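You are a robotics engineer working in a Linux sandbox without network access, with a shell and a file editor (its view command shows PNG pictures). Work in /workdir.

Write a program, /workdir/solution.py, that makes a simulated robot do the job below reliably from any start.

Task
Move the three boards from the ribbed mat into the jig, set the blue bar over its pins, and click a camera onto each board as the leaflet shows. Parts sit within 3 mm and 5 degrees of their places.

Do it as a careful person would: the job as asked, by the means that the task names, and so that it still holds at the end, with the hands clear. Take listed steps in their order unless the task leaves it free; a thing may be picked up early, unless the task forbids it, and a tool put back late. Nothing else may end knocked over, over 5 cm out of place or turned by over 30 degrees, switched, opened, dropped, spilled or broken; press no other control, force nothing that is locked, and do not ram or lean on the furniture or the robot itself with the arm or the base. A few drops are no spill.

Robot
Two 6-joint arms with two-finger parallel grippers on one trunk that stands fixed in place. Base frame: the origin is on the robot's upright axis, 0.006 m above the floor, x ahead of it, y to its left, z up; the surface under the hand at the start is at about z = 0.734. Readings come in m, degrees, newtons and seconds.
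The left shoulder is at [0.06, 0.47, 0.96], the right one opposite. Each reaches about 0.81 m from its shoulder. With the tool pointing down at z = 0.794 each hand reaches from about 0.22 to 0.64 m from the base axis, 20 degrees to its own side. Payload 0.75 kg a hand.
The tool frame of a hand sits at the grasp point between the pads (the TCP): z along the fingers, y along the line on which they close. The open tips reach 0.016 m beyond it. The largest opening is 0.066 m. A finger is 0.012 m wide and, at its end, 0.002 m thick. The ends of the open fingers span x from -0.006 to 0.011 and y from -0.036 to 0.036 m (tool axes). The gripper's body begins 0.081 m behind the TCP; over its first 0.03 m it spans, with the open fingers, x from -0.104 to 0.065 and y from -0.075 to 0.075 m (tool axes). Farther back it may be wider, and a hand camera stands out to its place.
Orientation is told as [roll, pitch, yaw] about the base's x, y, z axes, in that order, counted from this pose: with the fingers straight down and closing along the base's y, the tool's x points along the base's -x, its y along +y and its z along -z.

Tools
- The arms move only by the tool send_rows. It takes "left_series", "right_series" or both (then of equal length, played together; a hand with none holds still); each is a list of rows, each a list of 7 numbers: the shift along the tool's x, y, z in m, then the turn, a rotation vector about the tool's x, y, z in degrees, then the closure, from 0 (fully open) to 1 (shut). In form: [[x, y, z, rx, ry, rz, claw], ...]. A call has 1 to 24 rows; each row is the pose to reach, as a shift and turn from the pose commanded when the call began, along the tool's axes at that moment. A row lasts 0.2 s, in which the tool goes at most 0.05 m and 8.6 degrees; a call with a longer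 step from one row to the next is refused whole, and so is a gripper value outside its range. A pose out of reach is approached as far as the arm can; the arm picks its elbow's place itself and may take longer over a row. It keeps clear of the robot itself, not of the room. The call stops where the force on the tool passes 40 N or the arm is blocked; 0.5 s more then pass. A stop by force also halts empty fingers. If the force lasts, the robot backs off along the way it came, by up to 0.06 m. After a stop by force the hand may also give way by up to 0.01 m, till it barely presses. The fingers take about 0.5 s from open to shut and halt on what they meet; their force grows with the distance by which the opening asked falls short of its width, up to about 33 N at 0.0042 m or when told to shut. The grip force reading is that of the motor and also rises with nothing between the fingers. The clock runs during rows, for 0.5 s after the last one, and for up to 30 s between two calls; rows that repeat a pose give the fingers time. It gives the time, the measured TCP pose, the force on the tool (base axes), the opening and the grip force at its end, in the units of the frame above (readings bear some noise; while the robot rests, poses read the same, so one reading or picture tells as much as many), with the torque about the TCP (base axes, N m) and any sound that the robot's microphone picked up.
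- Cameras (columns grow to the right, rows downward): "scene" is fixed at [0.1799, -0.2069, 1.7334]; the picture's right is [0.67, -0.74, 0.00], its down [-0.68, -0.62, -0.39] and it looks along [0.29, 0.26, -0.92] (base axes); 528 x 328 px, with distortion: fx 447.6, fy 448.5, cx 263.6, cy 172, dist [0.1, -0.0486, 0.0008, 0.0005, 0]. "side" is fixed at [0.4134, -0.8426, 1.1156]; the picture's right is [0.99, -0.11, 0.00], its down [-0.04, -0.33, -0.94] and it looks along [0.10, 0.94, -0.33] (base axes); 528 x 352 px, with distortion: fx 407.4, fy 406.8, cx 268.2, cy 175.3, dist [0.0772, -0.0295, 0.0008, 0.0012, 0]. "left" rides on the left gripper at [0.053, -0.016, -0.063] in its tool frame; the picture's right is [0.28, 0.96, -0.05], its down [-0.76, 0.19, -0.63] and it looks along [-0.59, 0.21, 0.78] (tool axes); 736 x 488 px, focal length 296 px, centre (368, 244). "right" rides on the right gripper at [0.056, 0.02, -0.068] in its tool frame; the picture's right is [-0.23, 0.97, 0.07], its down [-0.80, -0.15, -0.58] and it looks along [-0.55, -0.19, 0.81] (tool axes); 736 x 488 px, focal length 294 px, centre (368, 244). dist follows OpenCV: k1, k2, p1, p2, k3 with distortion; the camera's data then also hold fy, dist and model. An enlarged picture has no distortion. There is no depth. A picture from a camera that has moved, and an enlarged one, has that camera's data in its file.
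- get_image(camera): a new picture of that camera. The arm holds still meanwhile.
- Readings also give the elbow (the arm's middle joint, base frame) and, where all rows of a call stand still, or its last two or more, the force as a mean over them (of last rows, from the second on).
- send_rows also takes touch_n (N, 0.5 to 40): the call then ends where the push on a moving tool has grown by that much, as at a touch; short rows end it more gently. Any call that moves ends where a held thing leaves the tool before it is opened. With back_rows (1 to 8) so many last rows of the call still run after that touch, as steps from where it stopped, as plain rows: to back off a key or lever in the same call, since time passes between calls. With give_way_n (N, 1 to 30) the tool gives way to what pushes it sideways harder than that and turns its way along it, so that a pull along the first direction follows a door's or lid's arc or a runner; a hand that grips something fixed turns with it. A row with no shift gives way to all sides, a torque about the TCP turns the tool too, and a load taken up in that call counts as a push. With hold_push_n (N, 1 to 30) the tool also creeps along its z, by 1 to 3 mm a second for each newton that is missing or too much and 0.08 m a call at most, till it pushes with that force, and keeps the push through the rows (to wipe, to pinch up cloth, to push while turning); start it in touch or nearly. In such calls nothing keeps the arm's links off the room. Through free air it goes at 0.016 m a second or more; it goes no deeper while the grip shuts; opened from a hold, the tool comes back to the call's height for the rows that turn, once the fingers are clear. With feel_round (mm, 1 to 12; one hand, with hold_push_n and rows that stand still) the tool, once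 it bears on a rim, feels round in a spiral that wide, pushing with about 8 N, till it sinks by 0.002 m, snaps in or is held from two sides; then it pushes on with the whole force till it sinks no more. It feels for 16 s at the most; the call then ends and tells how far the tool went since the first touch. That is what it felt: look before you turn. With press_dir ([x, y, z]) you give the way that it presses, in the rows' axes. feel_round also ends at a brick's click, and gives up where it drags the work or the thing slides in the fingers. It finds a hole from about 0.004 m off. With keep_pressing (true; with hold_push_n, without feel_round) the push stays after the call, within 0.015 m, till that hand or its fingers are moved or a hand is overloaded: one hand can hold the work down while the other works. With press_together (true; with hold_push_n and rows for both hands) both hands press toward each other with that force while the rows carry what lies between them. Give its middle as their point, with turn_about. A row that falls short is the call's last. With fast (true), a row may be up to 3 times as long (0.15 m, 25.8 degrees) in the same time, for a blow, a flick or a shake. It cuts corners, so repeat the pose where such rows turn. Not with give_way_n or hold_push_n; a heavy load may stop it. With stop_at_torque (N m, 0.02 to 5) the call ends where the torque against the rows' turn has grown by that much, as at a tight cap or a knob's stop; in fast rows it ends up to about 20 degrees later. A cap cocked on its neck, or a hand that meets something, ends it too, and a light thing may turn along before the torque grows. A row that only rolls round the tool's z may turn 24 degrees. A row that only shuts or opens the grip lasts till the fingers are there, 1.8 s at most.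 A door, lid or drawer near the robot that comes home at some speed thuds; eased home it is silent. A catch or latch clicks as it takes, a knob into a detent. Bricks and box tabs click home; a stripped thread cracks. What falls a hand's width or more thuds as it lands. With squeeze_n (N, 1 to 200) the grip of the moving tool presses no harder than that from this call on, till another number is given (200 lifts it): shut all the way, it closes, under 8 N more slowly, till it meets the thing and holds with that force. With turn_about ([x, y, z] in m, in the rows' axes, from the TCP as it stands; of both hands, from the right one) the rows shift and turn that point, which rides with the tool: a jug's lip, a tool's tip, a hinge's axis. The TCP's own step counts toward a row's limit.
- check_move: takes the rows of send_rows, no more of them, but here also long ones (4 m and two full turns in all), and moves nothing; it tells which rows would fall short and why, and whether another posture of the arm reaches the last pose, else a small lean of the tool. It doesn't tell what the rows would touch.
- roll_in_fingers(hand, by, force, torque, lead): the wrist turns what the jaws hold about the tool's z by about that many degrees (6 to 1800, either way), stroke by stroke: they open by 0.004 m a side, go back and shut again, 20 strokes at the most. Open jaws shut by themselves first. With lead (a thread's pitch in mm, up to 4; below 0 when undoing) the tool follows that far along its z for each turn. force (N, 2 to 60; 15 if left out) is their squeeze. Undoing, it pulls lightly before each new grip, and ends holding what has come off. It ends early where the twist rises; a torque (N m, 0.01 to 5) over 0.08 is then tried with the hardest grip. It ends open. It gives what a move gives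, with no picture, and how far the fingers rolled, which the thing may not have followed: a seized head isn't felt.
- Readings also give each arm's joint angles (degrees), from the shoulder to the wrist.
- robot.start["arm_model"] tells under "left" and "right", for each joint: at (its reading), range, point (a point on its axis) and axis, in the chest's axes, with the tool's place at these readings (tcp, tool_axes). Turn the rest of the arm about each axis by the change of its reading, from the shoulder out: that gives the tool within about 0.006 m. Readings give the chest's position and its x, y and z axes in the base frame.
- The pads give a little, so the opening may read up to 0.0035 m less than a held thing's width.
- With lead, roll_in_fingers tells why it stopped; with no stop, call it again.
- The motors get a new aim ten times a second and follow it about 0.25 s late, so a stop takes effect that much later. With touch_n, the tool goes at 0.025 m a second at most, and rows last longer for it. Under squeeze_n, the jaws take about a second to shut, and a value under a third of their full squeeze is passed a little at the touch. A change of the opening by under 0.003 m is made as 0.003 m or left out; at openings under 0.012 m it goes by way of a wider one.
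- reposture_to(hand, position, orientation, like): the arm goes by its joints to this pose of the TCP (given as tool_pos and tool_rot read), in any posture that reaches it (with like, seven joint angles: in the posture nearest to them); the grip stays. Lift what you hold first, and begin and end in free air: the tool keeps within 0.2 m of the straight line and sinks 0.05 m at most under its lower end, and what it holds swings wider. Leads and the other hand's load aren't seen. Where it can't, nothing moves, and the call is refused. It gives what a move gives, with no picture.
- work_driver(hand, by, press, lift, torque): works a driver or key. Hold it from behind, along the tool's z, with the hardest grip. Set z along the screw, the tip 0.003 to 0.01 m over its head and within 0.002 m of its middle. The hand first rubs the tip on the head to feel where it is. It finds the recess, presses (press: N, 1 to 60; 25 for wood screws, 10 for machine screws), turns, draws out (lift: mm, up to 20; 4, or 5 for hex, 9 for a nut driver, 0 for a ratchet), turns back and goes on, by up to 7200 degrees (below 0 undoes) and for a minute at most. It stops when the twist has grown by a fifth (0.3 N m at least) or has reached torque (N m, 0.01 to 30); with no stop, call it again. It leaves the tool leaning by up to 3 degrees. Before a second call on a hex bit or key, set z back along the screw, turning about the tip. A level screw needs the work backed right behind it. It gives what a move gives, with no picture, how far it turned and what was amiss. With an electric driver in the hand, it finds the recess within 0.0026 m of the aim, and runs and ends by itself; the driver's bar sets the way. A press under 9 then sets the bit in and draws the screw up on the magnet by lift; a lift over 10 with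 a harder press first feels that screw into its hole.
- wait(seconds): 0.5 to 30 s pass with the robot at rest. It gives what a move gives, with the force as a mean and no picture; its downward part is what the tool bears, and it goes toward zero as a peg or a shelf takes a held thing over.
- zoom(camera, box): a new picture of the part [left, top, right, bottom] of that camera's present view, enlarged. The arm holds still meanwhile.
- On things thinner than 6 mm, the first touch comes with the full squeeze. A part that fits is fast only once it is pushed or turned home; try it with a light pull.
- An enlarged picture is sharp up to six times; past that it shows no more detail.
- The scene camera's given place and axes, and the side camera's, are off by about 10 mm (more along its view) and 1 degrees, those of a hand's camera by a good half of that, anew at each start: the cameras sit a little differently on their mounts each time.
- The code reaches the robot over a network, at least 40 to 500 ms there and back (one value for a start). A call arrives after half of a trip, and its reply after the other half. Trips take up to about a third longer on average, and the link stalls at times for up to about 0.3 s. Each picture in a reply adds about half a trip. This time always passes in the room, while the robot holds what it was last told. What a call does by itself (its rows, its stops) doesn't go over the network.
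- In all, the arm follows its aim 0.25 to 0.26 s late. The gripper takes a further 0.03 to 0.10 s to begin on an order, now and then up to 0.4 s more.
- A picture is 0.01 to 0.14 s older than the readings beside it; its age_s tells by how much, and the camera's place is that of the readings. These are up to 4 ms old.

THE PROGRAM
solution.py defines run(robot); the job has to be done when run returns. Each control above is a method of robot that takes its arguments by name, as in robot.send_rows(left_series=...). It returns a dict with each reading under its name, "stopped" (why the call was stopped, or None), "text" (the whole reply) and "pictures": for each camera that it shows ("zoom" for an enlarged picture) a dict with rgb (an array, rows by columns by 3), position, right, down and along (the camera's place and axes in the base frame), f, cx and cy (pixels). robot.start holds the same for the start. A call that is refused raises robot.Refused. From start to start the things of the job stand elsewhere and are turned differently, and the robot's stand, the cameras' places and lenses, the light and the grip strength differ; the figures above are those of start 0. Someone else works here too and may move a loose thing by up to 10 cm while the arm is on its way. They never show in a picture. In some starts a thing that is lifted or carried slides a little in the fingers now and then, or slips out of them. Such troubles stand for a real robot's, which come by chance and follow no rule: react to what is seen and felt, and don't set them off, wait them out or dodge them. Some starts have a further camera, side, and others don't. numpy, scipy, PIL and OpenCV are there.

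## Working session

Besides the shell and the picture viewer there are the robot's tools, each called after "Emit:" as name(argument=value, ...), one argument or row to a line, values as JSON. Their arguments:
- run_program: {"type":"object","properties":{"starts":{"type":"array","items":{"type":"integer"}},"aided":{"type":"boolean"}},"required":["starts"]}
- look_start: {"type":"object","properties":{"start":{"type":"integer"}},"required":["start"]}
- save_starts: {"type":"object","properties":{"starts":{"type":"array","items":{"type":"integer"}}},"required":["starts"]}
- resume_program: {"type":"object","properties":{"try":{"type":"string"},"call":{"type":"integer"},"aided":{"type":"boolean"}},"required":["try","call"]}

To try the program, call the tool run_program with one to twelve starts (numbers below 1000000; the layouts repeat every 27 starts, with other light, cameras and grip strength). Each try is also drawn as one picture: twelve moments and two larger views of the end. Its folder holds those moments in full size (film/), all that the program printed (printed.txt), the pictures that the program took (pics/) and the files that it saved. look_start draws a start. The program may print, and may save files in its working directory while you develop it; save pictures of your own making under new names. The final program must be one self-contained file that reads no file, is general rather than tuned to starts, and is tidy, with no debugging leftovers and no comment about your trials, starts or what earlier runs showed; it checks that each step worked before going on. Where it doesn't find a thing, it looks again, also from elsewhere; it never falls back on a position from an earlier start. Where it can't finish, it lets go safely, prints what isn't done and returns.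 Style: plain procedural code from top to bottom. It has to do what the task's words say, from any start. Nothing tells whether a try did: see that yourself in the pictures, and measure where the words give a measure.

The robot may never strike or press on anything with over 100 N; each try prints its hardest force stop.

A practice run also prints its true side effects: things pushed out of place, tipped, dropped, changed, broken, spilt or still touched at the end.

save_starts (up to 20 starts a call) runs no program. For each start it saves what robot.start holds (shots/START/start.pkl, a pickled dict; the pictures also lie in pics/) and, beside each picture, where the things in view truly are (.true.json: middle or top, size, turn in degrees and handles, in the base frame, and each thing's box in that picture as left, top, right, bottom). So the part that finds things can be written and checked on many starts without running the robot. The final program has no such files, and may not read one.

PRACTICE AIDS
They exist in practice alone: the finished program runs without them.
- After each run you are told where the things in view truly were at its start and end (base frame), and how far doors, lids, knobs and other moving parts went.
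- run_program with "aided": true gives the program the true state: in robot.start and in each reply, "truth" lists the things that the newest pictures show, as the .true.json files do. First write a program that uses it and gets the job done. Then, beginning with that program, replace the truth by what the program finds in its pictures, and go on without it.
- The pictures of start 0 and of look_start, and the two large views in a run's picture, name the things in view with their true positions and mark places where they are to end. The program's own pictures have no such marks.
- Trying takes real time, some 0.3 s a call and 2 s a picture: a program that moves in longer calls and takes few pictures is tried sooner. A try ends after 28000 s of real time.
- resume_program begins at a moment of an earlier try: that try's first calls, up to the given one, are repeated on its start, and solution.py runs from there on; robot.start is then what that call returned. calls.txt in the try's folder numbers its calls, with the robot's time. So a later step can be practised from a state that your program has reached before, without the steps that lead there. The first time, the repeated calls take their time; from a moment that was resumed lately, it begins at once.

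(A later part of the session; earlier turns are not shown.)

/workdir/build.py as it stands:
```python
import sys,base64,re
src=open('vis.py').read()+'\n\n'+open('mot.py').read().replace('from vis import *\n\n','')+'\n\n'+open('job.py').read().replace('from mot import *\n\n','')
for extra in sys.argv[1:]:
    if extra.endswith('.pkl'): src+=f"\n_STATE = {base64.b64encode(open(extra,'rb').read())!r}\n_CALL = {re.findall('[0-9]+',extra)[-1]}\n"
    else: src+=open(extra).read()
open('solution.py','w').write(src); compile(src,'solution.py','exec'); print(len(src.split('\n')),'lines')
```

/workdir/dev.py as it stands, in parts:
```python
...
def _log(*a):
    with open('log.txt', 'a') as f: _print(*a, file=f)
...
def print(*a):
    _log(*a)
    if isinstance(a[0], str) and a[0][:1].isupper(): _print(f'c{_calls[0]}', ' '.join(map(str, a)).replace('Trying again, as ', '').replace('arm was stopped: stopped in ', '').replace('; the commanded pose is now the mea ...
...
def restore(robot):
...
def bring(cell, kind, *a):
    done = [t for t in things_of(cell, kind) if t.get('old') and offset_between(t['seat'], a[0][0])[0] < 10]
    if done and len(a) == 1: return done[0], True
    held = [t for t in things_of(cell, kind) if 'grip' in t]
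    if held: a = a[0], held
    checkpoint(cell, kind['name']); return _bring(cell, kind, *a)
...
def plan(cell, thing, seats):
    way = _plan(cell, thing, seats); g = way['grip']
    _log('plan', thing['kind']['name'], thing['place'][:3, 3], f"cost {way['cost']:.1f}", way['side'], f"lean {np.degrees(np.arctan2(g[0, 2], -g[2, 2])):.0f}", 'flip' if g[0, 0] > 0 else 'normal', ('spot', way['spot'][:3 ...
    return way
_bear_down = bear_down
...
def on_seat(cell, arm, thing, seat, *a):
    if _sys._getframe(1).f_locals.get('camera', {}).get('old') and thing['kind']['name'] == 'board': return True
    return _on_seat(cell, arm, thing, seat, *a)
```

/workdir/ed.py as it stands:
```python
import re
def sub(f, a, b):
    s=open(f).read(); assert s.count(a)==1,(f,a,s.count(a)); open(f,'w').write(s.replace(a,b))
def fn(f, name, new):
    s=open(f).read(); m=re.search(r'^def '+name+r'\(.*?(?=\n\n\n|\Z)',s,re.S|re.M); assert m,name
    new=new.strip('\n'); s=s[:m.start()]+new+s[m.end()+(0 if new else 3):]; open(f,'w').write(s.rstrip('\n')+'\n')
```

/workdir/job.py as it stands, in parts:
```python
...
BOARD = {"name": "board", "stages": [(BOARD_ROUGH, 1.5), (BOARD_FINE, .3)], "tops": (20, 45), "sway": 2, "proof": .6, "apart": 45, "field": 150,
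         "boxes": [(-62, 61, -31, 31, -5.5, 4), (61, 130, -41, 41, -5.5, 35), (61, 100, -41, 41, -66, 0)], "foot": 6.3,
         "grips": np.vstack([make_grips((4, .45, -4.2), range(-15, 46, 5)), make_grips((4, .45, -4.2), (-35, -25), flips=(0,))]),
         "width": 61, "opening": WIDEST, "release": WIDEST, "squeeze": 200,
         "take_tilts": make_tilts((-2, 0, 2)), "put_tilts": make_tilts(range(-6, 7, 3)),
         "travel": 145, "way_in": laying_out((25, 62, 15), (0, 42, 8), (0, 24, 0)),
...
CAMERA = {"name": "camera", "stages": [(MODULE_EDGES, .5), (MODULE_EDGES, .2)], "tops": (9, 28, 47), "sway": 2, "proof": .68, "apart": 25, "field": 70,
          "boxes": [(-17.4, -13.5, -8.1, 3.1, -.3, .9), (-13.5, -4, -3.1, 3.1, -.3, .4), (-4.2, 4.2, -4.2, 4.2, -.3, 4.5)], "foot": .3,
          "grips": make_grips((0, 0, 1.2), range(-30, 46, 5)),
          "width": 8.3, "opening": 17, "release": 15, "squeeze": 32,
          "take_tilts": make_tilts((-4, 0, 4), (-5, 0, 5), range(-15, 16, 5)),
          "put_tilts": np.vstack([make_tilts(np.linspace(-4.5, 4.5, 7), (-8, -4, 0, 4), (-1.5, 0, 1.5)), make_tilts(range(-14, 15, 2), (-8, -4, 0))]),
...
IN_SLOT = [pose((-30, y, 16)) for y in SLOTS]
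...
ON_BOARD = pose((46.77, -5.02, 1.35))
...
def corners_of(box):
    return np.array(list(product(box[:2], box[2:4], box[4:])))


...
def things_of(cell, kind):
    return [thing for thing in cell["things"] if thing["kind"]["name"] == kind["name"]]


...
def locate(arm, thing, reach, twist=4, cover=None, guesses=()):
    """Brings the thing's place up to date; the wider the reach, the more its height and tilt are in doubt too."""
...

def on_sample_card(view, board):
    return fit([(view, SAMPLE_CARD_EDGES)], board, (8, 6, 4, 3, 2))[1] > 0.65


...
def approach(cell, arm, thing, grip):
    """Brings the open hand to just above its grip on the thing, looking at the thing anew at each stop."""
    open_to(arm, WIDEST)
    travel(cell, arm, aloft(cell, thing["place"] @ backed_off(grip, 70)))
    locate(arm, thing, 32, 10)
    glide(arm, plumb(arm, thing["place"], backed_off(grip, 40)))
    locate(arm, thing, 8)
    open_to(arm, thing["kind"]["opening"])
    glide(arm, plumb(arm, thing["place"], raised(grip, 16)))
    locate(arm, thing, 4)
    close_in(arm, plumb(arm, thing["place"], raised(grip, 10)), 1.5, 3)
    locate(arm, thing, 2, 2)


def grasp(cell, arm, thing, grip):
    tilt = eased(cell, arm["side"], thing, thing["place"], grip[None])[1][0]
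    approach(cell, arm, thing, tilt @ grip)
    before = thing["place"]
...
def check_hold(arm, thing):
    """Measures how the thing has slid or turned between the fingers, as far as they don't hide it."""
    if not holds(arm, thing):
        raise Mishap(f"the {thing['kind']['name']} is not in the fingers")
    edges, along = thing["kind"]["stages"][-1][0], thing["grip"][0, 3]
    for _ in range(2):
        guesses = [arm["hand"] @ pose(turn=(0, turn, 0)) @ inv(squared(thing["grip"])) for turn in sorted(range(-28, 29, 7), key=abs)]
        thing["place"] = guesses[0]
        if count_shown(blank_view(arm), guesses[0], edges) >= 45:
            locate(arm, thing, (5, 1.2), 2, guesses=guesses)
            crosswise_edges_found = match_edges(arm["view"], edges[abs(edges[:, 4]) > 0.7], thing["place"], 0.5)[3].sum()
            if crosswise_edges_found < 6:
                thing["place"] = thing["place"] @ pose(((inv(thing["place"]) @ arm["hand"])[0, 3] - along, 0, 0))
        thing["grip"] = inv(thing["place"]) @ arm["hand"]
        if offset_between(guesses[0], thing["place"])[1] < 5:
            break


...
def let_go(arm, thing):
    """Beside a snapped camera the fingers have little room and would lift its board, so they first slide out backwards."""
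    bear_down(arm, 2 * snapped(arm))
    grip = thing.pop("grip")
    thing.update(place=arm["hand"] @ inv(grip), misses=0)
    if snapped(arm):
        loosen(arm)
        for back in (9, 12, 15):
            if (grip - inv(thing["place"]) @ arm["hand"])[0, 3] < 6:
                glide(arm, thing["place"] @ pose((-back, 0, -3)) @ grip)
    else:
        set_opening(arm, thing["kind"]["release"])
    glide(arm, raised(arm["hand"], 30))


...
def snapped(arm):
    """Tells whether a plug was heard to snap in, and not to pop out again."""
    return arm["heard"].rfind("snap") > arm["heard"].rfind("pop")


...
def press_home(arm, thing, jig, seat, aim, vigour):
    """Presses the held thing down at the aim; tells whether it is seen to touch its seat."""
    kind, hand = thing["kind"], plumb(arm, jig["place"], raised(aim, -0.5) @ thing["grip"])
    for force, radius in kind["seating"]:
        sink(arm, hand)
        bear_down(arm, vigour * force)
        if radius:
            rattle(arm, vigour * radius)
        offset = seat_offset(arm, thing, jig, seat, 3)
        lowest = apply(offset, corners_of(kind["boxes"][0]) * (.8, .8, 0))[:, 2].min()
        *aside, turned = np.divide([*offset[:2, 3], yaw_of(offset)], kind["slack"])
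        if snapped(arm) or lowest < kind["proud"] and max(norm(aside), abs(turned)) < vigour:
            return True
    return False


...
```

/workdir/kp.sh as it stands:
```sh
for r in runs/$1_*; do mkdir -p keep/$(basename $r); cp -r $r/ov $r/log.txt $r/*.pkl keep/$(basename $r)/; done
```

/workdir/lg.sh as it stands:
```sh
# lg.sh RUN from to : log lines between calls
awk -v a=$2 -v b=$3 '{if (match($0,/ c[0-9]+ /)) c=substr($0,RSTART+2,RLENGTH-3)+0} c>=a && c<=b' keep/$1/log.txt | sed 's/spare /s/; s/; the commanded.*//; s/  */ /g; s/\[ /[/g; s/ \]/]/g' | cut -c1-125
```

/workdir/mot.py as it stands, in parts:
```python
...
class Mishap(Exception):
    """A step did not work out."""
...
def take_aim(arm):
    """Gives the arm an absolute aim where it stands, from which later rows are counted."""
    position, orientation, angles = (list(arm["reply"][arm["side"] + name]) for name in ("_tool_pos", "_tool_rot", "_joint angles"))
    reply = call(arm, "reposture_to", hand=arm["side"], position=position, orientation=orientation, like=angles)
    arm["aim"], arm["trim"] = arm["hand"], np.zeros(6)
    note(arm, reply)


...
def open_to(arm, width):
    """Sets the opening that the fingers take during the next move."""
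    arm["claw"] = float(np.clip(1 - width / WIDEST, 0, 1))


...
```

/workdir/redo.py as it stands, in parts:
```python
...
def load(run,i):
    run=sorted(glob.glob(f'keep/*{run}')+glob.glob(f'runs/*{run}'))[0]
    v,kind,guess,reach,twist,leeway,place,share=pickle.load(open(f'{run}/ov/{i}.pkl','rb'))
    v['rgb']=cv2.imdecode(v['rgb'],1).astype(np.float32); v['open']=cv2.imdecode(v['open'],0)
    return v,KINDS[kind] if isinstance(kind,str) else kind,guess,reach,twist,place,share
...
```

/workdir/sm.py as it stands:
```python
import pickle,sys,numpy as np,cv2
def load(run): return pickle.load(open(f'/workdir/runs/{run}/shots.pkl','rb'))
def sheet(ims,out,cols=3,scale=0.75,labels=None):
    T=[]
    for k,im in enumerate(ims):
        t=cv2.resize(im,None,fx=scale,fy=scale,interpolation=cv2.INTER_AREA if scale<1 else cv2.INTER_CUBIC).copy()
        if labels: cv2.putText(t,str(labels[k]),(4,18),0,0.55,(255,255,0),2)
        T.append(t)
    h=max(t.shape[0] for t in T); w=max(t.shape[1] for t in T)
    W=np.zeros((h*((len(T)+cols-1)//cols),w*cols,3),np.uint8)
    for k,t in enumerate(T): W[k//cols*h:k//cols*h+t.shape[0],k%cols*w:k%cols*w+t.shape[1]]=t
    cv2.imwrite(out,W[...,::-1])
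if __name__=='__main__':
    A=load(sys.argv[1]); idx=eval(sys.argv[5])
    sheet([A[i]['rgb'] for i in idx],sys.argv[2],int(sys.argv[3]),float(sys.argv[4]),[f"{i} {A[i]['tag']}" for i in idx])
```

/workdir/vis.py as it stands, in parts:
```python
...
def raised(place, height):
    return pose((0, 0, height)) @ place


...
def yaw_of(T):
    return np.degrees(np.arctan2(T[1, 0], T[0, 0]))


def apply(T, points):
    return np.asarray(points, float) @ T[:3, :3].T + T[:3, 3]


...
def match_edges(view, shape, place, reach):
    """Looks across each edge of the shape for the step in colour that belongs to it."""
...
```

View /workdir/v/a.png

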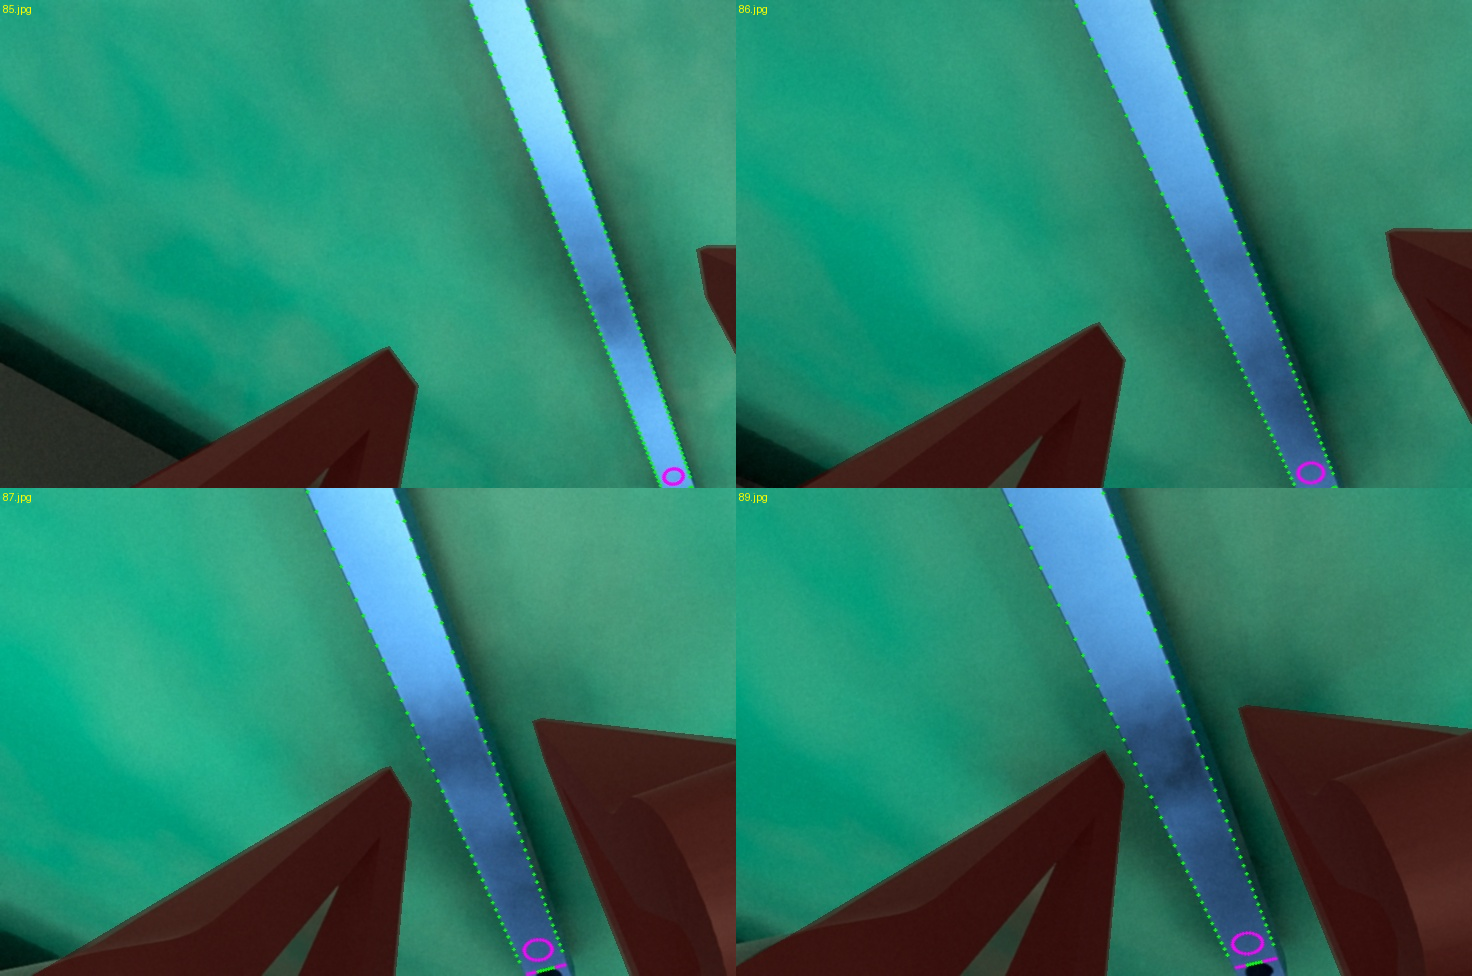

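```bash
cd /workdir && cat > e1.py <<'E'
import glob,re,sys
from redo import *
rows=[]
for f in sorted(glob.glob('keep/0[67]*/log.txt')+glob.glob('keep/058*/log.txt')):
    run=f.split('/')[1]
    for l in open(f):
        m=re.match(r'\s+#(\d+) c\d+ (\w+) approach r2 q',l)
        if m and m[2]!='camera':
            try: v,kind,guess,reach,twist,place,share=load(run,int(m[1]))
            except Exception as e: continue
            e=kind['stages'][-1][0]; fd=match_edges(v,e[abs(e[:,4])>.7],place,.5)[3]
            rows.append((m[2],run,m[1],share,fd.sum(),len(fd)))
for k in set(r[0] for r in rows):
    R=sorted([r for r in rows if r[0]==k],key=lambda r:r[4]/max(r[5],1))
    print(k,len(R),[(r[1][:3]+r[1][9:],r[2],round(r[3],2),int(r[4]),r[5]) for r in R[:10]])
E
python e1.py; cat > e2.py <<'E'
import glob,re,numpy as np
out={'board':[], 'bar':[]}
for f in sorted(glob.glob('keep/0[567]*/log.txt')):
    run=f.split('/')[1]; last=None
    for l in open(f):
        m=re.match(r'(press_home|check) (board|bar) (.*)',l)
        if not m: continue
        v=np.array([float(x) for x in re.findall(r'-?\d+\.\d*',m[3])])
        if len(v)<6: continue
        if m[1]=='press_home': last=(m[2],v)
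        elif last and last[0]==m[2]:
            p=last[1]; hx,hy=(49,25) if m[2]=='board' else (122,6.4)
            low=p[2]-hx*abs(np.radians(p[4]))-hy*abs(np.radians(p[3])); hi=low+2*hx*abs(np.radians(p[4]))
            out[m[2]].append((hi,low,run,p,v)); last=None
np.set_printoptions(precision=1,suppress=True)
for k,R in out.items():
    print(k,len(R))
    R.sort(key=lambda r:-r[0])
    for i,r in enumerate(R):
        if i<12 or r[4][2]>1.2: print(f'{r[0]:.1f} {r[1]:.1f}',r[2],r[3],r[4])
E
python e2.py | tr -s ' '
```

```text
bar12 4 [('06111', '10', np.float64(0.51), 2, 23), ('06111', '62', np.float64(0.76), 8, 19), ('06111', '24', np.float64(0.95), 22, 27), ('06211', '7', np.float64(0.94), 22, 27)]
bar16 1 [('06569', '144', np.float64(0.42), 15, 65)]
board 161 [('06567', '189', np.float64(0.91), 248, 314), ('05818', '72', np.float64(0.83), 229, 286), ('06525', '18', np.float64(0.87), 276, 324), ('07185', '12', np.float64(0.88), 276, 324), ('05818', '45', np.float64(0.84), 247, 288), ('06558', '12', np.float64(0.88), 281, 324), ('06567', '12', np.float64(0.89), 281, 324), ('071105', '81', np.float64(0.9), 282, 324), ('07184', '58', np.float64(0.91), 277, 318), ('0589', '36', np.float64(0.91), 283, 324)]
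bar 58 [('07128', '88', np.float64(0.67), 6, 29), ('05811', '83', np.float64(0.72), 4, 18), ('05819', '113', np.float64(0.64), 11, 29), ('06569', '151', np.float64(0.71), 11, 29), ('05819', '155', np.float64(0.68), 8, 18), ('05819', '123', np.float64(0.65), 13, 29), ('05819', '150', np.float64(0.67), 12, 26), ('05819', '118', np.float64(0.65), 14, 29), ('05819', '134', np.float64(0.62), 15, 29), ('05819', '139', np.float64(0.7), 15, 29)]
board 116
4.6 0.5 071_start50 [ 1.3 0.4 2.9 0.9 -2.4 0.6] [ 1.9 0.5 2.9 1. -2.1 0.7]
2.6 0.9 052_start51 [-0.5 -0.9 3.5 -4. -1. -1.4] [-0.9 -0.8 2.8 -3.7 -1.1 -1.4]
2.4 0.8 052_start51 [ 0.4 -1.7 3.2 -3.7 -0.9 -1.4] [-0. -1.6 2.8 -3.8 -1.1 -1.3]
2.1 0.7 052_start51 [-0.1 -0.7 2.6 -2.7 -0.8 -1. ] [-0.5 -0.2 0.2 -0.1 -0.1 0.3]
2.0 0.3 065_start67 [-0.1 0.2 1.2 0.1 -1. 0.2] [-0.1 -0. 0. 0. 0.5 -0.5]
0.6 0.3 065_start78 [-1.1 -0.3 2.1 -3.8 -0.2 -0.7] [-0.5 -0.3 0.1 -0.2 -0.1 0.1]
0.5 -0.0 065_start80 [-0.7 -0.4 0.3 -0.1 -0.3 0. ] [-0.9 -0.7 0.1 -0. -0.1 -0.1]
0.5 0.1 052_start29 [-0.8 -0.9 0.3 -0. -0.2 -0.1] [-0.7 -0.8 0.3 -0.2 0. 0.1]
0.5 0.1 058_start30 [-0.8 -0.7 0.3 -0. -0.2 -0. ] [ 0. -0.4 0. -0. 0. 0.2]
0.5 0.1 071_start96 [-0.3 -0.3 0.3 0. -0.2 0. ] [ 0. -0.4 0.2 -0.1 -0.1 0.1]
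0.4 0.1 058_start22 [-0.8 -0.9 0.3 0.1 -0.2 0.2] [-0.7 -0.8 0.3 -0. 0.1 0.3]
0.4 0.1 058_start40 [-0.1 -0.3 0.3 -0.1 -0.2 -0.1] [ 0.2 -0.1 0.1 -0. -0.1 0. ]
0.1 -0.1 071_start96 [-0.6 -0.2 1.3 -2.9 -0.1 -0.4] [ 0.7 -1.7 2.8 -2.2 -1.8 -0.6]
-0.1 -0.2 052_start30 [-1.1 0.1 0.9 -2.4 -0.1 -0. ] [ 0.4 -1.8 2.7 -3.2 -1.4 0.2]
bar 42
24.4 -1.2 065_start69 [-9.8 -1.6 11.7 0.8 6. 1.1] [-14.3 -1.2 5.8 -0.1 2.2 0.8]
23.1 -8.4 071_start28 [ 0.1 -1.4 7.4 0.1 7.4 0.2] [-15.5 -9. -1.7 0.2 0.8 1.4]
22.3 2.7 062_start11 [-3.3 0.4 12.9 3.9 4.6 -0.5] [-23. 2.2 14.5 -0.1 4.8 -0.4]
13.5 -49.5 052_start53 [ -3.7 -5.6 -17.9 -0.8 14.8 -3.5] [-0.7 -1.1 -2.1 0. 1.5 -0.1]
11.2 0.2 058_start22 [-0.1 0.5 5.8 1. 2.6 -0.1] [-0.6 0.8 -1. -0.2 1. 0. ]
7.5 0.7 071_start84 [ 1.1 -1. 4.2 -0.6 -1.6 0.1] [ 2.6 -1.2 -2.6 0.1 -0.7 0.1]
7.4 -20.7 052_start42 [-6.8 4.8 -6.3 -3.2 6.6 1.8] [-2.1 5.6 -0.1 0.2 -0.2 2.5]
6.9 1.3 065_start67 [ 0.7 -0.6 4.2 -0.8 -1.3 -0. ] [ 1. -0.6 -1.6 0.1 -0.9 -0. ]
6.5 0.6 065_start80 [ 1. 0.7 3.6 0.4 -1.4 -0. ] [ 3.8 0.5 -2. 0.1 0.3 0. ]
5.9 -6.0 065_start69 [-1.4 0.8 0.2 2.4 -2.8 -0.2] [ 4.2 0.4 -2.7 -0. 0.1 0. ]
4.7 0.0 065_start59 [ 0.4 -0.6 2.5 -1.2 -1.1 -0.1] [ 1.2 -0.8 -1.7 0.3 -0.8 0.1]
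4.4 0.5 071_start94 [ 1.2 -0.7 2.5 -0.5 -0.9 -0. ] [ 1.2 -0.7 -2.2 0.1 -1. 0.1]
2.9 -1.3 061_start11 [8.7 0.4 1. 1.7 1. 0.1] [ 2.1 0.6 1.9 -0.3 0.7 0.1]
1.2 1.2 062_start11 [-2.3 0.2 1.3 -0.5 -0. -0.1] [-1.6 0.2 1.4 0.2 -0.7 0.2]
```

```bash
cd /workdir && cp job.py job_071.py && python - <<'E'
from ed import *
sub('job.py', '''def on_sample_card(''', '''def crosswise_edges(arm, thing):
    """Which of the thing's crosswise edges show in the last picture; only they tell where it lies lengthwise."""
    edges = thing["kind"]["stages"][-1][0]
    return match_edges(arm["view"], edges[abs(edges[:, 4]) > 0.7], thing["place"], 0.5)[3]


def on_sample_card(''')
sub('job.py', '''            crosswise_edges_found = match_edges(arm["view"], edges[abs(edges[:, 4]) > 0.7], thing["place"], 0.5)[3].sum()
            if crosswise_edges_found < 6:
''', '''            if crosswise_edges(arm, thing).sum() < 6:
''')
sub('job.py', '''    locate(arm, thing, 2, 2)

''', '''    locate(arm, thing, 2, 2)
    found = crosswise_edges(arm, thing)
    if found.sum() < 0.4 * len(found) - 1:
        raise Mishap(f"the end of the {thing['kind']['name']} was not seen where it was expected")

''')
sub('job.py', '''        lowest = apply(offset, corners_of(kind["boxes"][0]) * (.8, .8, 0))[:, 2].min()
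        *aside, turned = np.divide([*offset[:2, 3], yaw_of(offset)], kind["slack"])
        if snapped(arm) or lowest < kind["proud"] and max(norm(aside), abs(turned)) < vigour:
''', '''        ends = apply(offset, corners_of(kind["boxes"][0]) * (.8, .8, 0))[:, 2].reshape(2, -1).min(1) / kind["proud"]
        *aside, turned = np.divide([*offset[:2, 3], yaw_of(offset)], kind["slack"])
        if snapped(arm) or min(ends) < 1 and max(ends) < 3 and max(norm(aside), abs(turned)) < vigour:
''')
sub('job.py', '''                if snapped(arm):
                    break
            things, upset''', '''                if snapped(arm):
                    upset = not on_seat(cell, arm, thing, seats[0])
                    break
            things, upset''')
E
cat >> dev.py <<'E'
_send = send
def send(arm, aims, **o):
    z = arm['hand'][:3, 3]
    try: _send(arm, aims, **o)
    finally:
        if _sys._getframe(1).f_code.co_name == 'loosen': _log(f"    loosen c{_calls[0]} moved {arm['hand'][:3, 3] - z} F{arm['reply'][arm['side'] + '_contact_force']} w{arm['width']:.1f} g{arm['reply'][arm['side'] + '_grasp_force']}")
E
grep -n "JST\|20.1\|11.9" vis.py | cut -c1-200; cat x_work.py
cat > x.py <<'E'
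def _run(robot):
    cell = restore(robot)
    cam = [t for t in things_of(cell, CAMERA) if 'grip' in t][0]
    k = len([t for t in things_of(cell, CAMERA) if 'seat' in t])
    board = sorted(things_of(cell, BOARD), key=lambda b: -b['seat'][1, 3])[k]
    print('Result', bring(cell, CAMERA, [board['seat'] @ ON_BOARD])[1], on_seat(cell, cell['arms'][cam['side']], board, board['seat']))
E
cp x.py x_cam.py; python build.py dev.py keep/071_start39/state328.pkl x_cam.py; for s in 105 96 85 94; do grep "== state" keep/071_start$s/log.txt | tail -1; done
```

```text
104:    disc(46.5, 16.5, 4.75, 9.85, STEEL, 20), patch(45, 53.5, -20.1, -11.9, 3.6, LIGHT, 3)])
def _run(robot):
    cell = restore(robot); undone = ["board 1", "board 2", "board 3", "the bar", "camera 1", "camera 2", "camera 3"]
    work(cell, undone); clear_hands(cell); print("Left", undone)
1527 lines
== state 356 click_on cpu 93
== state 386 click_on cpu 127
== state 379 click_on cpu 165
== state 384 click_on cpu 135
```

Emit:
resume_program(
  try="071_start39",
  call=328,
)

```text
start 39: the program ran to its end; ended at 821 s after 34 calls; force stops 0; side effects: none; picture: runs/072_start39/film.png
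truly, at the start (base frame, m): terminal board middle [0.528, 0.283, 0.763], turned 75.0 degrees; terminal board middle [0.546, 0.175, 0.763], turned 81.0 degrees; terminal board middle [0.539, 0.096, 0.763], turned 82.0 degrees; hold-down bar middle [0.348, 0.104, 0.752], turned 75.0 degrees; scanner camera module middle [0.522, -0.377, 0.761], turned -121.0 degrees; scanner camera module middle [0.496, -0.42, 0.761], turned -110.0 degrees; scanner camera module middle [0.57, -0.408, 0.761], turned -134.0 degrees; scanner camera module middle [0.543, -0.446, 0.761], turned -118.0 degrees; third receipt printer middle [0.444, 0.11, 0.768], turned to -12.9 degrees (shut 0.0, open 40.0); second receipt printer middle [0.452, 0.191, 0.768], turned to -12.9 degrees (shut 0.0, open 40.0); first receipt printer middle [0.435, 0.309, 0.768], turned to -12.9 degrees (shut 0.0, open 40.0); ribbed foam mat middle [0.568, 0.179, 0.751], turned -84.0 degrees; module rest middle [0.534, -0.412, 0.751], turned -124.0 degrees
truly, at the end (base frame, m): terminal board middle [0.518, -0.062, 0.767], turned -98.0 degrees; terminal board middle [0.507, -0.153, 0.767], turned -98.0 degrees; terminal board middle [0.494, -0.244, 0.767], turned -98.0 degrees; hold-down bar middle [0.459, -0.146, 0.777], turned 82.0 degrees; scanner camera module middle [0.522, -0.377, 0.761], turned -121.0 degrees; scanner camera module middle [0.496, -0.42, 0.761], turned -110.0 degrees; scanner camera module middle [0.557, -0.075, 0.772], turned -98.0 degrees; scanner camera module middle [0.543, -0.446, 0.761], turned -118.0 degrees; first receipt printer middle [0.612, -0.077, 0.78], turned to -0.0 degrees (shut 0.0, open 40.0); second receipt printer middle [0.6, -0.165, 0.78], turned to -0.0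 degrees (shut 0.0, open 40.0); third receipt printer middle [0.587, -0.258, 0.78], turned to -0.0 degrees (shut 0.0, open 40.0); camera leaflet middle [0.765, -0.224, 0.877], turned -98.0 degrees; ribbed foam mat middle [0.569, 0.178, 0.751], turned -84.0 degrees; carton of card readers middle [0.824, 0.135, 0.826], turned -102.0 degrees; module rest middle [0.534, -0.412, 0.751], turned -124.0 degrees; carton of shield cans middle [0.824, 0.139, 0.771], turned -97.0 degrees
truly, parts that move: third receipt printer turns from 0 (shut) to 40 (open) degrees: -12.9 at the start, -85 to 0.2 on the way, -0 at the end; second receipt printer turns from 0 (shut) to 40 (open) degrees: -12.9 at the start, -85 to 0 on the way, -0 at the end; first receipt printer turns from 0 (shut) to 40 (open) degrees: -12.9 at the start, -85 to 1.4 on the way, -0 at the end
c362 Result True True
real 55 cpu 8
```

```bash
cd /workdir && sh kp.sh 072; grep tilt keep/072_start39/log.txt keep/071_start39/log.txt keep/071_start84/log.txt | grep -v "gripforce 33" | cut -c1-150; sh lg.sh 072_start39 346 362; python build.py dev.py keep/071_start84/state386.pkl x_cam.py
```

```text
keep/072_start39/log.txt:tilt [ 0.  0. -0.] gripforce 32.5 corner [-2.3 -0.   0.3]
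keep/071_start39/log.txt:tilt [0. 0. 0.] gripforce 32.9 corner [ 0.8  0.5 -4.1]
keep/071_start39/log.txt:tilt [0. 0. 0.] gripforce 32.6 corner [-0.5  0.5 -4.2]
keep/071_start39/log.txt:tilt [0. 0. 0.] gripforce 32.6 corner [ 82.    0.  -10.3]
keep/071_start84/log.txt:tilt [-3.  0.  0.] gripforce 32.8 corner [ 0.5  0.4 -4.7]
keep/071_start84/log.txt:tilt [ 3.1 -4.   1.5] gripforce 32.5 corner [-1.1 -0.   1.1]
 #8 c346 jig hover r2 q0.74 d[0.1 0. -0.4] [0.2 0.2 -0.]
hover camera [0.1 -0.4 7.8] [0. -0.4 -0.2]
 nudge c348 [-0. 0.4 -8.3] miss [1. 0.1 2.] s[18.2] F[-4.8, -5.2, 4.4] w7.3
 press c349 2 moved [-0.1 -0.5 -0.1] F[-0.3, -0.3, 4.6] q[71.9 36.8] w7.3
 #9 c350 camera check_hold r(5, 1.2) q0.84 d[0. 0. 0.1] [0.6 0. 0.1]
 #10 c351 jig press_home r3 q0.72 d[0.5 -0.1 0.4] [-0.1 -0.2 -0.2]
press_home camera [0.5 -0.1 1.2] [0.2 -0.7 0.1]
 !! 352 ['heard: snap'] None
 press c352 8 moved [-0.1 -0.2 -1.1] F[-0.4, -0.9, 11.6] q[71.9 37.] w7.3
 press c353 2 moved [-0.1 0.1 0.] F[2.2, 3.5, 9.4] q[71.8 37.3] w7.3
 loosen c354 moved [-1. 0.7 -0.6] F[0.7, 1.6, 6.8] w10.5 g1.0
 out c355 moved [-5.1 -0.1 -0.1] w10.3
 out c356 moved [-0.1 0.3 29.1] w10.3
 #11 c358 camera on_seat r16 q0.90 d[-1.5 -0.8 -0.2] [-0.2 -0.1 -0.1]
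 #12 c359 jig on_seat r16 q0.74 d[-1.6 -0.7 -0.8] [0.3 -0. -0.]
check camera [0. -0.1 0.1] [-0.5 -0. -0.1]
 #13 c361 board on_seat r16 q0.76 d[-0. -0. -0.1] [-0.4 0.2 -0.1]
 #14 c362 jig on_seat r16 q0.74 d[0.6 0.4 0.6] [-0.4 0.1 0.3]
check board [-0.1 -0.3 -0.] [0.1 0.1 -0.4]
Result True True
1527 lines
```

Emit:
resume_program(
  try="071_start84",
  call=386,
)

```text
start 84: the program ran to its end; ended at 886 s after 33 calls; force stops 0; side effects: none; picture: runs/073_start84/film.png
truly, at the start (base frame, m): terminal board middle [0.49, 0.364, 0.757], turned -77.0 degrees; terminal board middle [0.506, 0.283, 0.757], turned 112.0 degrees; terminal board middle [0.564, 0.165, 0.757], turned 97.0 degrees; hold-down bar middle [0.355, -0.035, 0.746], turned 102.0 degrees; scanner camera module middle [0.481, -0.274, 0.755], turned -106.0 degrees; scanner camera module middle [0.466, -0.319, 0.755], turned -111.0 degrees; scanner camera module middle [0.533, -0.287, 0.755], turned -105.0 degrees; scanner camera module middle [0.514, -0.333, 0.755], turned 66.0 degrees; second receipt printer middle [0.417, 0.247, 0.762], turned to -12.9 degrees (shut 0.0, open 40.0); module rest middle [0.499, -0.303, 0.745], turned -108.0 degrees; third receipt printer middle [0.469, 0.154, 0.762], turned to -12.9 degrees (shut 0.0, open 40.0)
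truly, at the end (base frame, m): terminal board middle [0.562, 0.058, 0.761], turned -91.0 degrees; terminal board middle [0.561, -0.035, 0.761], turned -91.0 degrees; terminal board middle [0.559, -0.127, 0.761], turned -91.0 degrees; hold-down bar middle [0.514, -0.033, 0.771], turned 89.0 degrees; scanner camera module middle [0.602, 0.05, 0.765], turned -91.0 degrees; scanner camera module middle [0.466, -0.319, 0.755], turned -111.0 degrees; scanner camera module middle [0.601, -0.043, 0.765], turned -91.0 degrees; scanner camera module middle [0.514, -0.333, 0.755], turned 66.0 degrees; second receipt printer middle [0.656, -0.037, 0.773], turned to -0.0 degrees (shut 0.0, open 40.0); third receipt printer middle [0.654, -0.127, 0.773], turned to -0.0 degrees (shut 0.0, open 40.0); first receipt printer middle [0.656, 0.06, 0.773], turned to -0.0 degrees (shut 0.0, open 40.0); camera leaflet middle [0.823, -0.061, 0.87], turned -87.0 degrees; module rest middle [0.499, -0.302, 0.745], turned -108.0 degrees; ribbed foam mat middle [0.551, 0.278, 0.745], turned -74.0 degrees; carton of card readers middle [0.844, 0.259, 0.82], turned -80.0 degrees; carton of shield cans middle [0.843, 0.263, 0.765], turned -75.0 degrees
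truly, parts that move: second receipt printer turns from 0 (shut) to 40 (open) degrees: -12.9 at the start, -85 to -0 on the way, -0 at the end; third receipt printer turns from 0 (shut) to 40 (open) degrees: -12.9 at the start, -85 to 4 on the way, -0 at the end; first receipt printer turns from 0 (shut) to 40 (open) degrees: -0 at the start, -85 to -0 on the way, -0 at the end
c419 Result True True
real 52 cpu 10
```

```bash
cd /workdir && sh kp.sh 073; sh lg.sh 073_start84 386 470 | grep -v "nudge\|#"
```

```text
bring_over camera [-7.3 -12. 63.9] [1. -5.2 -4.6]
bring_over camera [-2.9 -0.4 26.5] [3.5 -3.4 0.4]
bring_over camera [-1.5 -0.4 14.] [2. -4.2 0.1]
tilt [2. -4. -0.] gripforce 33.5 corner [-1.1 0. 0.8]
hover camera [-0.3 -0.4 6.9] [2.3 -5. 0.]
 !! 403 ['heard: snap'] None
 press c403 2 moved [-0.8 -1.1 -2.4] F[-2.5, -2.4, 2.8] q[77.3 32.] w7.3
press_home camera [-0. -0.3 0.5] [1.3 0.1 -0.1]
 press c407 2 moved [0.3 0.2 -0.1] F[1.2, 2.8, 8.1] q[77.2 32.4] w7.3
 loosen c408 moved [-1. 2.4 1.1] F[0.6, -0.1, -1.1] w12.1 g16.4
 loosen c409 moved [-0.3 -0.3 -0.2] F[0.1, 0.5, 0.7] w12.1 g10.4
 loosen c410 moved [-0.2 0. -0.1] F[-0.6, -1.3, 1.0] w12.1 g10.3
 loosen c411 moved [0. 0. 0.] F[0.4, 1.4, -0.2] w12.1 g10.2
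 out c412 moved [-7. 1. -0.1] w14.1
 out c413 moved [-0.4 -4. 26.7] w12.3
check camera [0.2 -0. 0.5] [-0.3 -0.1 -0.]
check board [0.7 -0.3 -0.] [-0.1 0.1 -0.1]
Result True True
```

```bash
cd /workdir && grep -E "^(353|354|355) " runs/072_start39/calls.txt | tr '\n' ';'; grep -E "^(40[6-9]|41[0-3]) " runs/073_start84/calls.txt | tr '\n' ';'; cat > x.py <<'E'
def _run(robot):
    cell = restore(robot); arm = cell['arms']['left']
    def go(w, n=1, **o):
        t = arm['reply']['time']; w0 = arm['width']; open_to(arm, w); send(arm, [arm['aim']] * n, **o)
        return f"{w0:.1f}>{w:.1f}={arm['width']:.1f}({arm['reply']['time'] - t:.1f}s)"
    for seq in ((0, 7.3, 10.6, 14, 12.1, 8.8, 12.1, 12.1), (0, 7.3, 9.3, 9.3, 8.3, 8.3, 9.8, 9.8), (0, 7.3, 10.2, 10.2, 0, 7.3, 10.9, 10.9), (0, 7.3, 11.3, 11.3, 0, 7.3, 11.6, 11.6, 8, 8), (0, 20, 21, 22, 23, 24, 25, 26, 22.5, 22.5)):
        _log(' '.join(go(w) for w in seq))
E
python build.py dev.py keep/071_start84/state386.pkl x.py
```

```text
353 808.3 s send_rows;354 809.8 s send_rows;355 812.0 s send_rows;406 867.8 s zoom;407 869.7 s send_rows;408 871.6 s send_rows;409 873.0 s send_rows;410 873.9 s send_rows;411 874.8 s send_rows;412 876.9 s send_rows;413 879.4 s send_rows;1528 lines
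```

Emit:
resume_program(
  try="071_start84",
  call=386,
)

```text
start 84: the program ran to its end; ended at 886 s after 45 calls; force stops 0; side effects: cam module c is still touched; picture: runs/074_start84/film.png
truly, at the start (base frame, m): terminal board middle [0.49, 0.364, 0.757], turned -77.0 degrees; terminal board middle [0.506, 0.283, 0.757], turned 112.0 degrees; terminal board middle [0.564, 0.165, 0.757], turned 97.0 degrees; hold-down bar middle [0.355, -0.035, 0.746], turned 102.0 degrees; scanner camera module middle [0.481, -0.274, 0.755], turned -106.0 degrees; scanner camera module middle [0.466, -0.319, 0.755], turned -111.0 degrees; scanner camera module middle [0.533, -0.287, 0.755], turned -105.0 degrees; scanner camera module middle [0.514, -0.333, 0.755], turned 66.0 degrees; second receipt printer middle [0.417, 0.247, 0.762], turned to -12.9 degrees (shut 0.0, open 40.0); module rest middle [0.499, -0.303, 0.745], turned -108.0 degrees; third receipt printer middle [0.469, 0.154, 0.762], turned to -12.9 degrees (shut 0.0, open 40.0)
truly, at the end (base frame, m): terminal board middle [0.562, 0.058, 0.761], turned -91.0 degrees; terminal board middle [0.561, -0.035, 0.761], turned -91.0 degrees; terminal board middle [0.559, -0.127, 0.761], turned -91.0 degrees; hold-down bar middle [0.513, -0.034, 0.771], turned 89.0 degrees; scanner camera module middle [0.466, -0.319, 0.755], turned -111.0 degrees; scanner camera module middle [0.533, -0.287, 0.755], turned -105.0 degrees; scanner camera module middle [0.514, -0.333, 0.755], turned 66.0 degrees; module rest middle [0.499, -0.302, 0.745], turned -108.0 degrees; third receipt printer middle [0.654, -0.127, 0.773], turned to -0.0 degrees (shut 0.0, open 40.0); second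 receipt printer middle [0.655, -0.037, 0.773], turned to -0.0 degrees (shut 0.0, open 40.0); carton of coin cells middle [0.848, -0.368, 0.765], turned -85.0 degrees; carton of aerial films middle [0.849, -0.372, 0.82], turned -90.0 degrees; carton of sim holders middle [0.849, -0.376, 0.875], turned -95.0 degrees; camera leaflet middle [0.823, -0.061, 0.87], turned -87.0 degrees; first receipt printer middle [0.656, 0.06, 0.773], turned to -0.0 degrees (shut 0.0, open 40.0); ribbed foam mat middle [0.551, 0.278, 0.745], turned -74.0 degrees
truly, parts that move: second receipt printer turns from 0 (shut) to 40 (open) degrees: -12.9 at the start, -12.9 to -0 on the way, -0 at the end; third receipt printer turns from 0 (shut) to 40 (open) degrees: -12.9 at the start, -12.9 to -0 on the way, -0 at the end; first receipt printer turns from 0 (shut) to 40 (open) degrees: -0 at the start, -0 to -0 on the way, -0 at the end
real 38 cpu 1
```

```bash
cd /workdir && cat runs/074_start84/log.txt
```

```text
65.8>0.0=0.0(1.3s) 0.0>7.3=7.9(1.2s) 7.9>10.6=11.0(1.3s) 11.0>14.0=14.1(1.4s) 14.1>12.1=11.0(1.5s) 11.0>8.8=9.5(1.4s) 9.5>12.1=12.3(0.9s) 12.3>12.1=12.3(0.8s)
12.3>0.0=0.0(1.2s) 0.0>7.3=7.9(1.0s) 7.9>9.3=7.9(0.9s) 7.9>9.3=7.9(0.9s) 7.9>8.3=7.9(0.9s) 7.9>8.3=7.9(0.9s) 7.9>9.8=7.9(0.9s) 7.9>9.8=7.9(0.9s)
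7.9>0.0=0.0(1.5s) 0.0>7.3=7.9(1.1s) 7.9>10.2=9.9(1.5s) 9.9>10.2=9.9(0.9s) 9.9>0.0=0.0(0.9s) 0.0>7.3=7.9(1.4s) 7.9>10.9=11.0(0.9s) 11.0>10.9=11.0(0.9s)
11.0>0.0=0.0(1.1s) 0.0>7.3=7.9(1.4s) 7.9>11.3=11.0(1.4s) 11.0>11.3=11.0(0.9s) 11.0>0.0=0.0(1.1s) 0.0>7.3=7.9(1.1s) 7.9>11.6=12.1(1.4s) 12.1>11.6=12.1(0.9s) 12.1>8.0=7.9(1.3s) 7.9>8.0=7.9(0.9s)
7.9>0.0=0.0(1.1s) 0.0>20.0=20.0(1.1s) 20.0>21.0=20.0(0.9s) 20.0>22.0=23.1(1.4s) 23.1>23.0=23.1(0.9s) 23.1>24.0=23.1(0.8s) 23.1>25.0=26.0(1.5s) 26.0>26.0=26.0(0.9s) 26.0>22.5=23.1(1.3s) 23.1>22.5=23.1(1.0s)
```

```bash
cd /workdir && cat > x.py <<'E'
def _run(robot):
    cell = restore(robot); arm = cell['arms']['right']
    arm['aim'] = arm['hand']
    def go(w, n=1, **o):
        t = arm['reply']['time']; w0 = arm['width']; open_to(arm, w); arm['heard'] = ''
        try: send(arm, [arm['aim']] * n, **o); s = ''
        except Mishap: s = 'S'
        return f"{arm['width'] - w0:.1f}{s}{'P' * ('pop' in arm['heard'])}/{arm['reply']['time'] - t:.1f}"
    res = {}
    for k in range(14):
        for d in (3.05, 3.3, 3.45, 3.6, 4.0, 4.4):
            go(0, 3, squeeze_n=32); w = arm['width']
            if abs(w - 7.3) > .3: _log('width', w, k); continue
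            res.setdefault(d, []).append(go(w + d))
    for d in res: _log(d, ' '.join(res[d]))
E
python build.py dev.py keep/071_start84/state386.pkl x.py
```

```text
1536 lines
```

Emit:
resume_program(
  try="073_start84",
  call=407,
)

```text
start 84: the program ran to its end; ended at 985 s after 88 calls; force stops 0; side effects: cam module c is still touched; picture: runs/075_start84/film.png
truly, at the start (base frame, m): terminal board middle [0.49, 0.364, 0.757], turned -77.0 degrees; terminal board middle [0.506, 0.283, 0.757], turned 112.0 degrees; terminal board middle [0.564, 0.165, 0.757], turned 97.0 degrees; hold-down bar middle [0.355, -0.035, 0.746], turned 102.0 degrees; scanner camera module middle [0.481, -0.274, 0.755], turned -106.0 degrees; scanner camera module middle [0.466, -0.319, 0.755], turned -111.0 degrees; scanner camera module middle [0.533, -0.287, 0.755], turned -105.0 degrees; scanner camera module middle [0.514, -0.333, 0.755], turned 66.0 degrees; second receipt printer middle [0.417, 0.247, 0.762], turned to -12.9 degrees (shut 0.0, open 40.0); module rest middle [0.499, -0.303, 0.745], turned -108.0 degrees; third receipt printer middle [0.469, 0.154, 0.762], turned to -12.9 degrees (shut 0.0, open 40.0)
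truly, at the end (base frame, m): terminal board middle [0.562, 0.058, 0.761], turned -91.0 degrees; terminal board middle [0.562, -0.035, 0.761], turned -91.0 degrees; terminal board middle [0.559, -0.127, 0.761], turned -91.0 degrees; hold-down bar middle [0.513, -0.034, 0.771], turned 89.0 degrees; scanner camera module middle [0.602, 0.05, 0.765], turned -91.0 degrees; scanner camera module middle [0.466, -0.319, 0.755], turned -111.0 degrees; scanner camera module middle [0.514, -0.333, 0.755], turned 66.0 degrees; second receipt printer middle [0.656, -0.036, 0.773], turned to 0.0 degrees (shut 0.0, open 40.0); third receipt printer middle [0.654, -0.127, 0.773], turned to -0.0 degrees (shut 0.0, open 40.0); first receipt printer middle [0.656, 0.06, 0.773], turned to -0.0 degrees (shut 0.0, open 40.0); camera leaflet middle [0.823, -0.061, 0.87], turned -87.0 degrees; module rest middle [0.499, -0.302, 0.745], turned -108.0 degrees; ribbed foam mat middle [0.551, 0.278, 0.745], turned -74.0 degrees; carton of card readers middle [0.844, 0.259, 0.82], turned -80.0 degrees; carton of shield cans middle [0.843, 0.263, 0.765], turned -75.0 degrees; carton of coin cells middle [0.848, -0.368, 0.765], turned -85.0 degrees
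truly, parts that move: second receipt printer turns from 0 (shut) to 40 (open) degrees: -12.9 at the start, -12.9 to -0 on the way, 0 at the end; third receipt printer turns from 0 (shut) to 40 (open) degrees: -12.9 at the start, -12.9 to -0 on the way, -0 at the end; first receipt printer turns from 0 (shut) to 40 (open) degrees: -0 at the start, -0 to -0 on the way, -0 at the end
real 84 cpu 1
```

```bash
cd /workdir && cut -c1-200 runs/075_start84/log.txt | tail -30
```

```text
width 0.0 9
width 0.0 9
width 0.0 9
width 0.0 10
width 0.0 10
width 0.0 10
width 0.0 10
width 0.0 10
width 0.0 10
width 0.0 11
width 0.0 11
width 0.0 11
width 0.0 11
width 0.0 11
width 0.0 11
width 0.0 12
width 0.0 12
width 0.0 12
width 0.0 12
width 0.0 12
width 0.0 12
width 0.0 13
width 0.0 13
width 0.0 13
width 0.0 13
width 0.0 13
width 0.0 13
3.05 4.4/1.8
3.3 3.0/1.4
3.45 3.0/1.4
```

```bash
cd /workdir && cat > x.py <<'E'
def _run(robot):
    global _log
    cell = restore(robot); arm = cell['arms']['right']
    take_aim(arm); _bear_down(arm, 3)
    def go(w, aims=None, **o):
        t = arm['reply']['time']; w0 = arm['width']; open_to(arm, w); arm['heard'] = ''; z = arm['hand'][:3, 3]
        try: send(arm, aims or [arm['aim']], **o); s = ''
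        except Mishap: s = 'S'
        return f"{arm['width'] - w0:.1f}{s}{'P' * ('pop' in arm['heard'])}/{arm['reply']['time'] - t:.1f}/{norm(arm['hand'][:3, 3] - z):.1f}"
    res = {}; home = arm['aim']
    for k in range(12):
        for d, mv in ((3.3, 0), (3.45, 0), (3.8, 0), (3.3, 1), (2.2, 1)):
            go(0, [home] * 3, squeeze_n=32); w = arm['width']
            if abs(w - 7.3) > .4: break
            res.setdefault((d, mv), []).append(go(w + d, [raised(home, -1.2)] if mv else None))
        else: continue
        _log('lost', w, k); break
    for d in res: _log(d, ' '.join(res[d]))
E
python build.py dev.py keep/071_start39/state328.pkl x.py
```

```text
1539 lines
```

Emit:
resume_program(
  try="072_start39",
  call=353,
)

```text
start 39: the program ran to its end; ended at 830 s after 14 calls; force stops 0; side effects: cam board a is still touched; cam module c is still touched; picture: runs/076_start39/film.png
truly, at the start (base frame, m): terminal board middle [0.528, 0.283, 0.763], turned 75.0 degrees; terminal board middle [0.546, 0.175, 0.763], turned 81.0 degrees; terminal board middle [0.539, 0.096, 0.763], turned 82.0 degrees; hold-down bar middle [0.348, 0.104, 0.752], turned 75.0 degrees; scanner camera module middle [0.522, -0.377, 0.761], turned -121.0 degrees; scanner camera module middle [0.496, -0.42, 0.761], turned -110.0 degrees; scanner camera module middle [0.57, -0.408, 0.761], turned -134.0 degrees; scanner camera module middle [0.543, -0.446, 0.761], turned -118.0 degrees; third receipt printer middle [0.444, 0.11, 0.768], turned to -12.9 degrees (shut 0.0, open 40.0); second receipt printer middle [0.452, 0.191, 0.768], turned to -12.9 degrees (shut 0.0, open 40.0); first receipt printer middle [0.435, 0.309, 0.768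], turned to -12.9 degrees (shut 0.0, open 40.0); ribbed foam mat middle [0.568, 0.179, 0.751], turned -84.0 degrees; module rest middle [0.534, -0.412, 0.751], turned -124.0 degrees
truly, at the end (base frame, m): terminal board middle [0.519, -0.061, 0.767], turned -98.0 degrees; terminal board middle [0.507, -0.153, 0.767], turned -98.0 degrees; terminal board middle [0.494, -0.244, 0.767], turned -98.0 degrees; hold-down bar middle [0.459, -0.146, 0.777], turned 82.0 degrees; scanner camera module middle [0.522, -0.377, 0.761], turned -121.0 degrees; scanner camera module middle [0.496, -0.42, 0.761], turned -110.0 degrees; scanner camera module middle [0.557, -0.074, 0.772], turned -97.0 degrees; scanner camera module middle [0.543, -0.446, 0.761], turned -118.0 degrees; first receipt printer middle [0.612, -0.076, 0.78], turned to -0.0 degrees (shut 0.0, open 40.0); second receipt printer middle [0.6, -0.165, 0.78], turned to -0.0 degrees (shut 0.0, open 40.0); third receipt printer middle [0.587, -0.258, 0.78], turned to -0.0 degrees (shut 0.0, open 40.0); ribbed foam mat middle [0.569, 0.178, 0.751], turned -84.0 degrees; camera leaflet middle [0.765, -0.224, 0.877], turned -98.0 degrees; carton of card readers middle [0.824, 0.135, 0.826], turned -102.0 degrees; carton of shield cans middle [0.824, 0.139, 0.771], turned -97.0 degrees; module rest middle [0.534, -0.412, 0.751], turned -124.0 degrees
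truly, parts that move: third receipt printer turns from 0 (shut) to 40 (open) degrees: -12.9 at the start, -12.9 to -0 on the way, -0 at the end; second receipt printer turns from 0 (shut) to 40 (open) degrees: -12.9 at the start, -12.9 to -0 on the way, -0 at the end; first receipt printer turns from 0 (shut) to 40 (open) degrees: -12.9 at the start, -12.9 to -0 on the way, -0 at the end
real 18 cpu 0
```

```bash
cd /workdir && cut -c1-200 runs/076_start39/log.txt | tail -12
```

```text
lost 7.8 1
(3.3, 0) 3.8/1.6/2.0
(3.45, 0) 1.1/1.7/1.6
(3.8, 0) 4.0/1.5/0.9
(3.3, 1) 3.8/1.6/2.5
(2.2, 1) 1.1/1.6/1.6
```

```bash
cd /workdir && cat > x.py <<'E'
def _run(robot):
    cell = restore(robot); arm = cell['arms']['right']
    cam = things_of(cell, CAMERA)[0]
    grasp(cell, arm, cam, plan(cell, cam, [IN_SLOT[0] @ ON_BOARD])['grip'])
    def go(w, n=1, **o):
        t = arm['reply']['time']; w0 = arm['width']; open_to(arm, w)
        send(arm, [arm['aim']] * n, **o)
        return f"{arm['width'] - w0:.1f}/{100 * (arm['reply']['time'] - t):.0f}"
    res = {}; ws = []
    for k in range(10):
        for d in (2.3, 2.8, 3.1, 3.3, 3.45, 3.6, 3.8, 4.0, 4.4, 5):
            go(0, 3, squeeze_n=32); w = arm['width']; ws.append(w)
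            if abs(w - 7.3) > .6: break
            res.setdefault(d, []).append(go(w + d))
    _log(set(ws), arm['reply']['text'][:300])
    for d in res: _log(d, ' '.join(sorted(res[d], key=lambda s: int(s.split('/')[1]))))
E
python build.py dev.py keep/071_start39/state315.pkl x.py
```

```text
1537 lines
```

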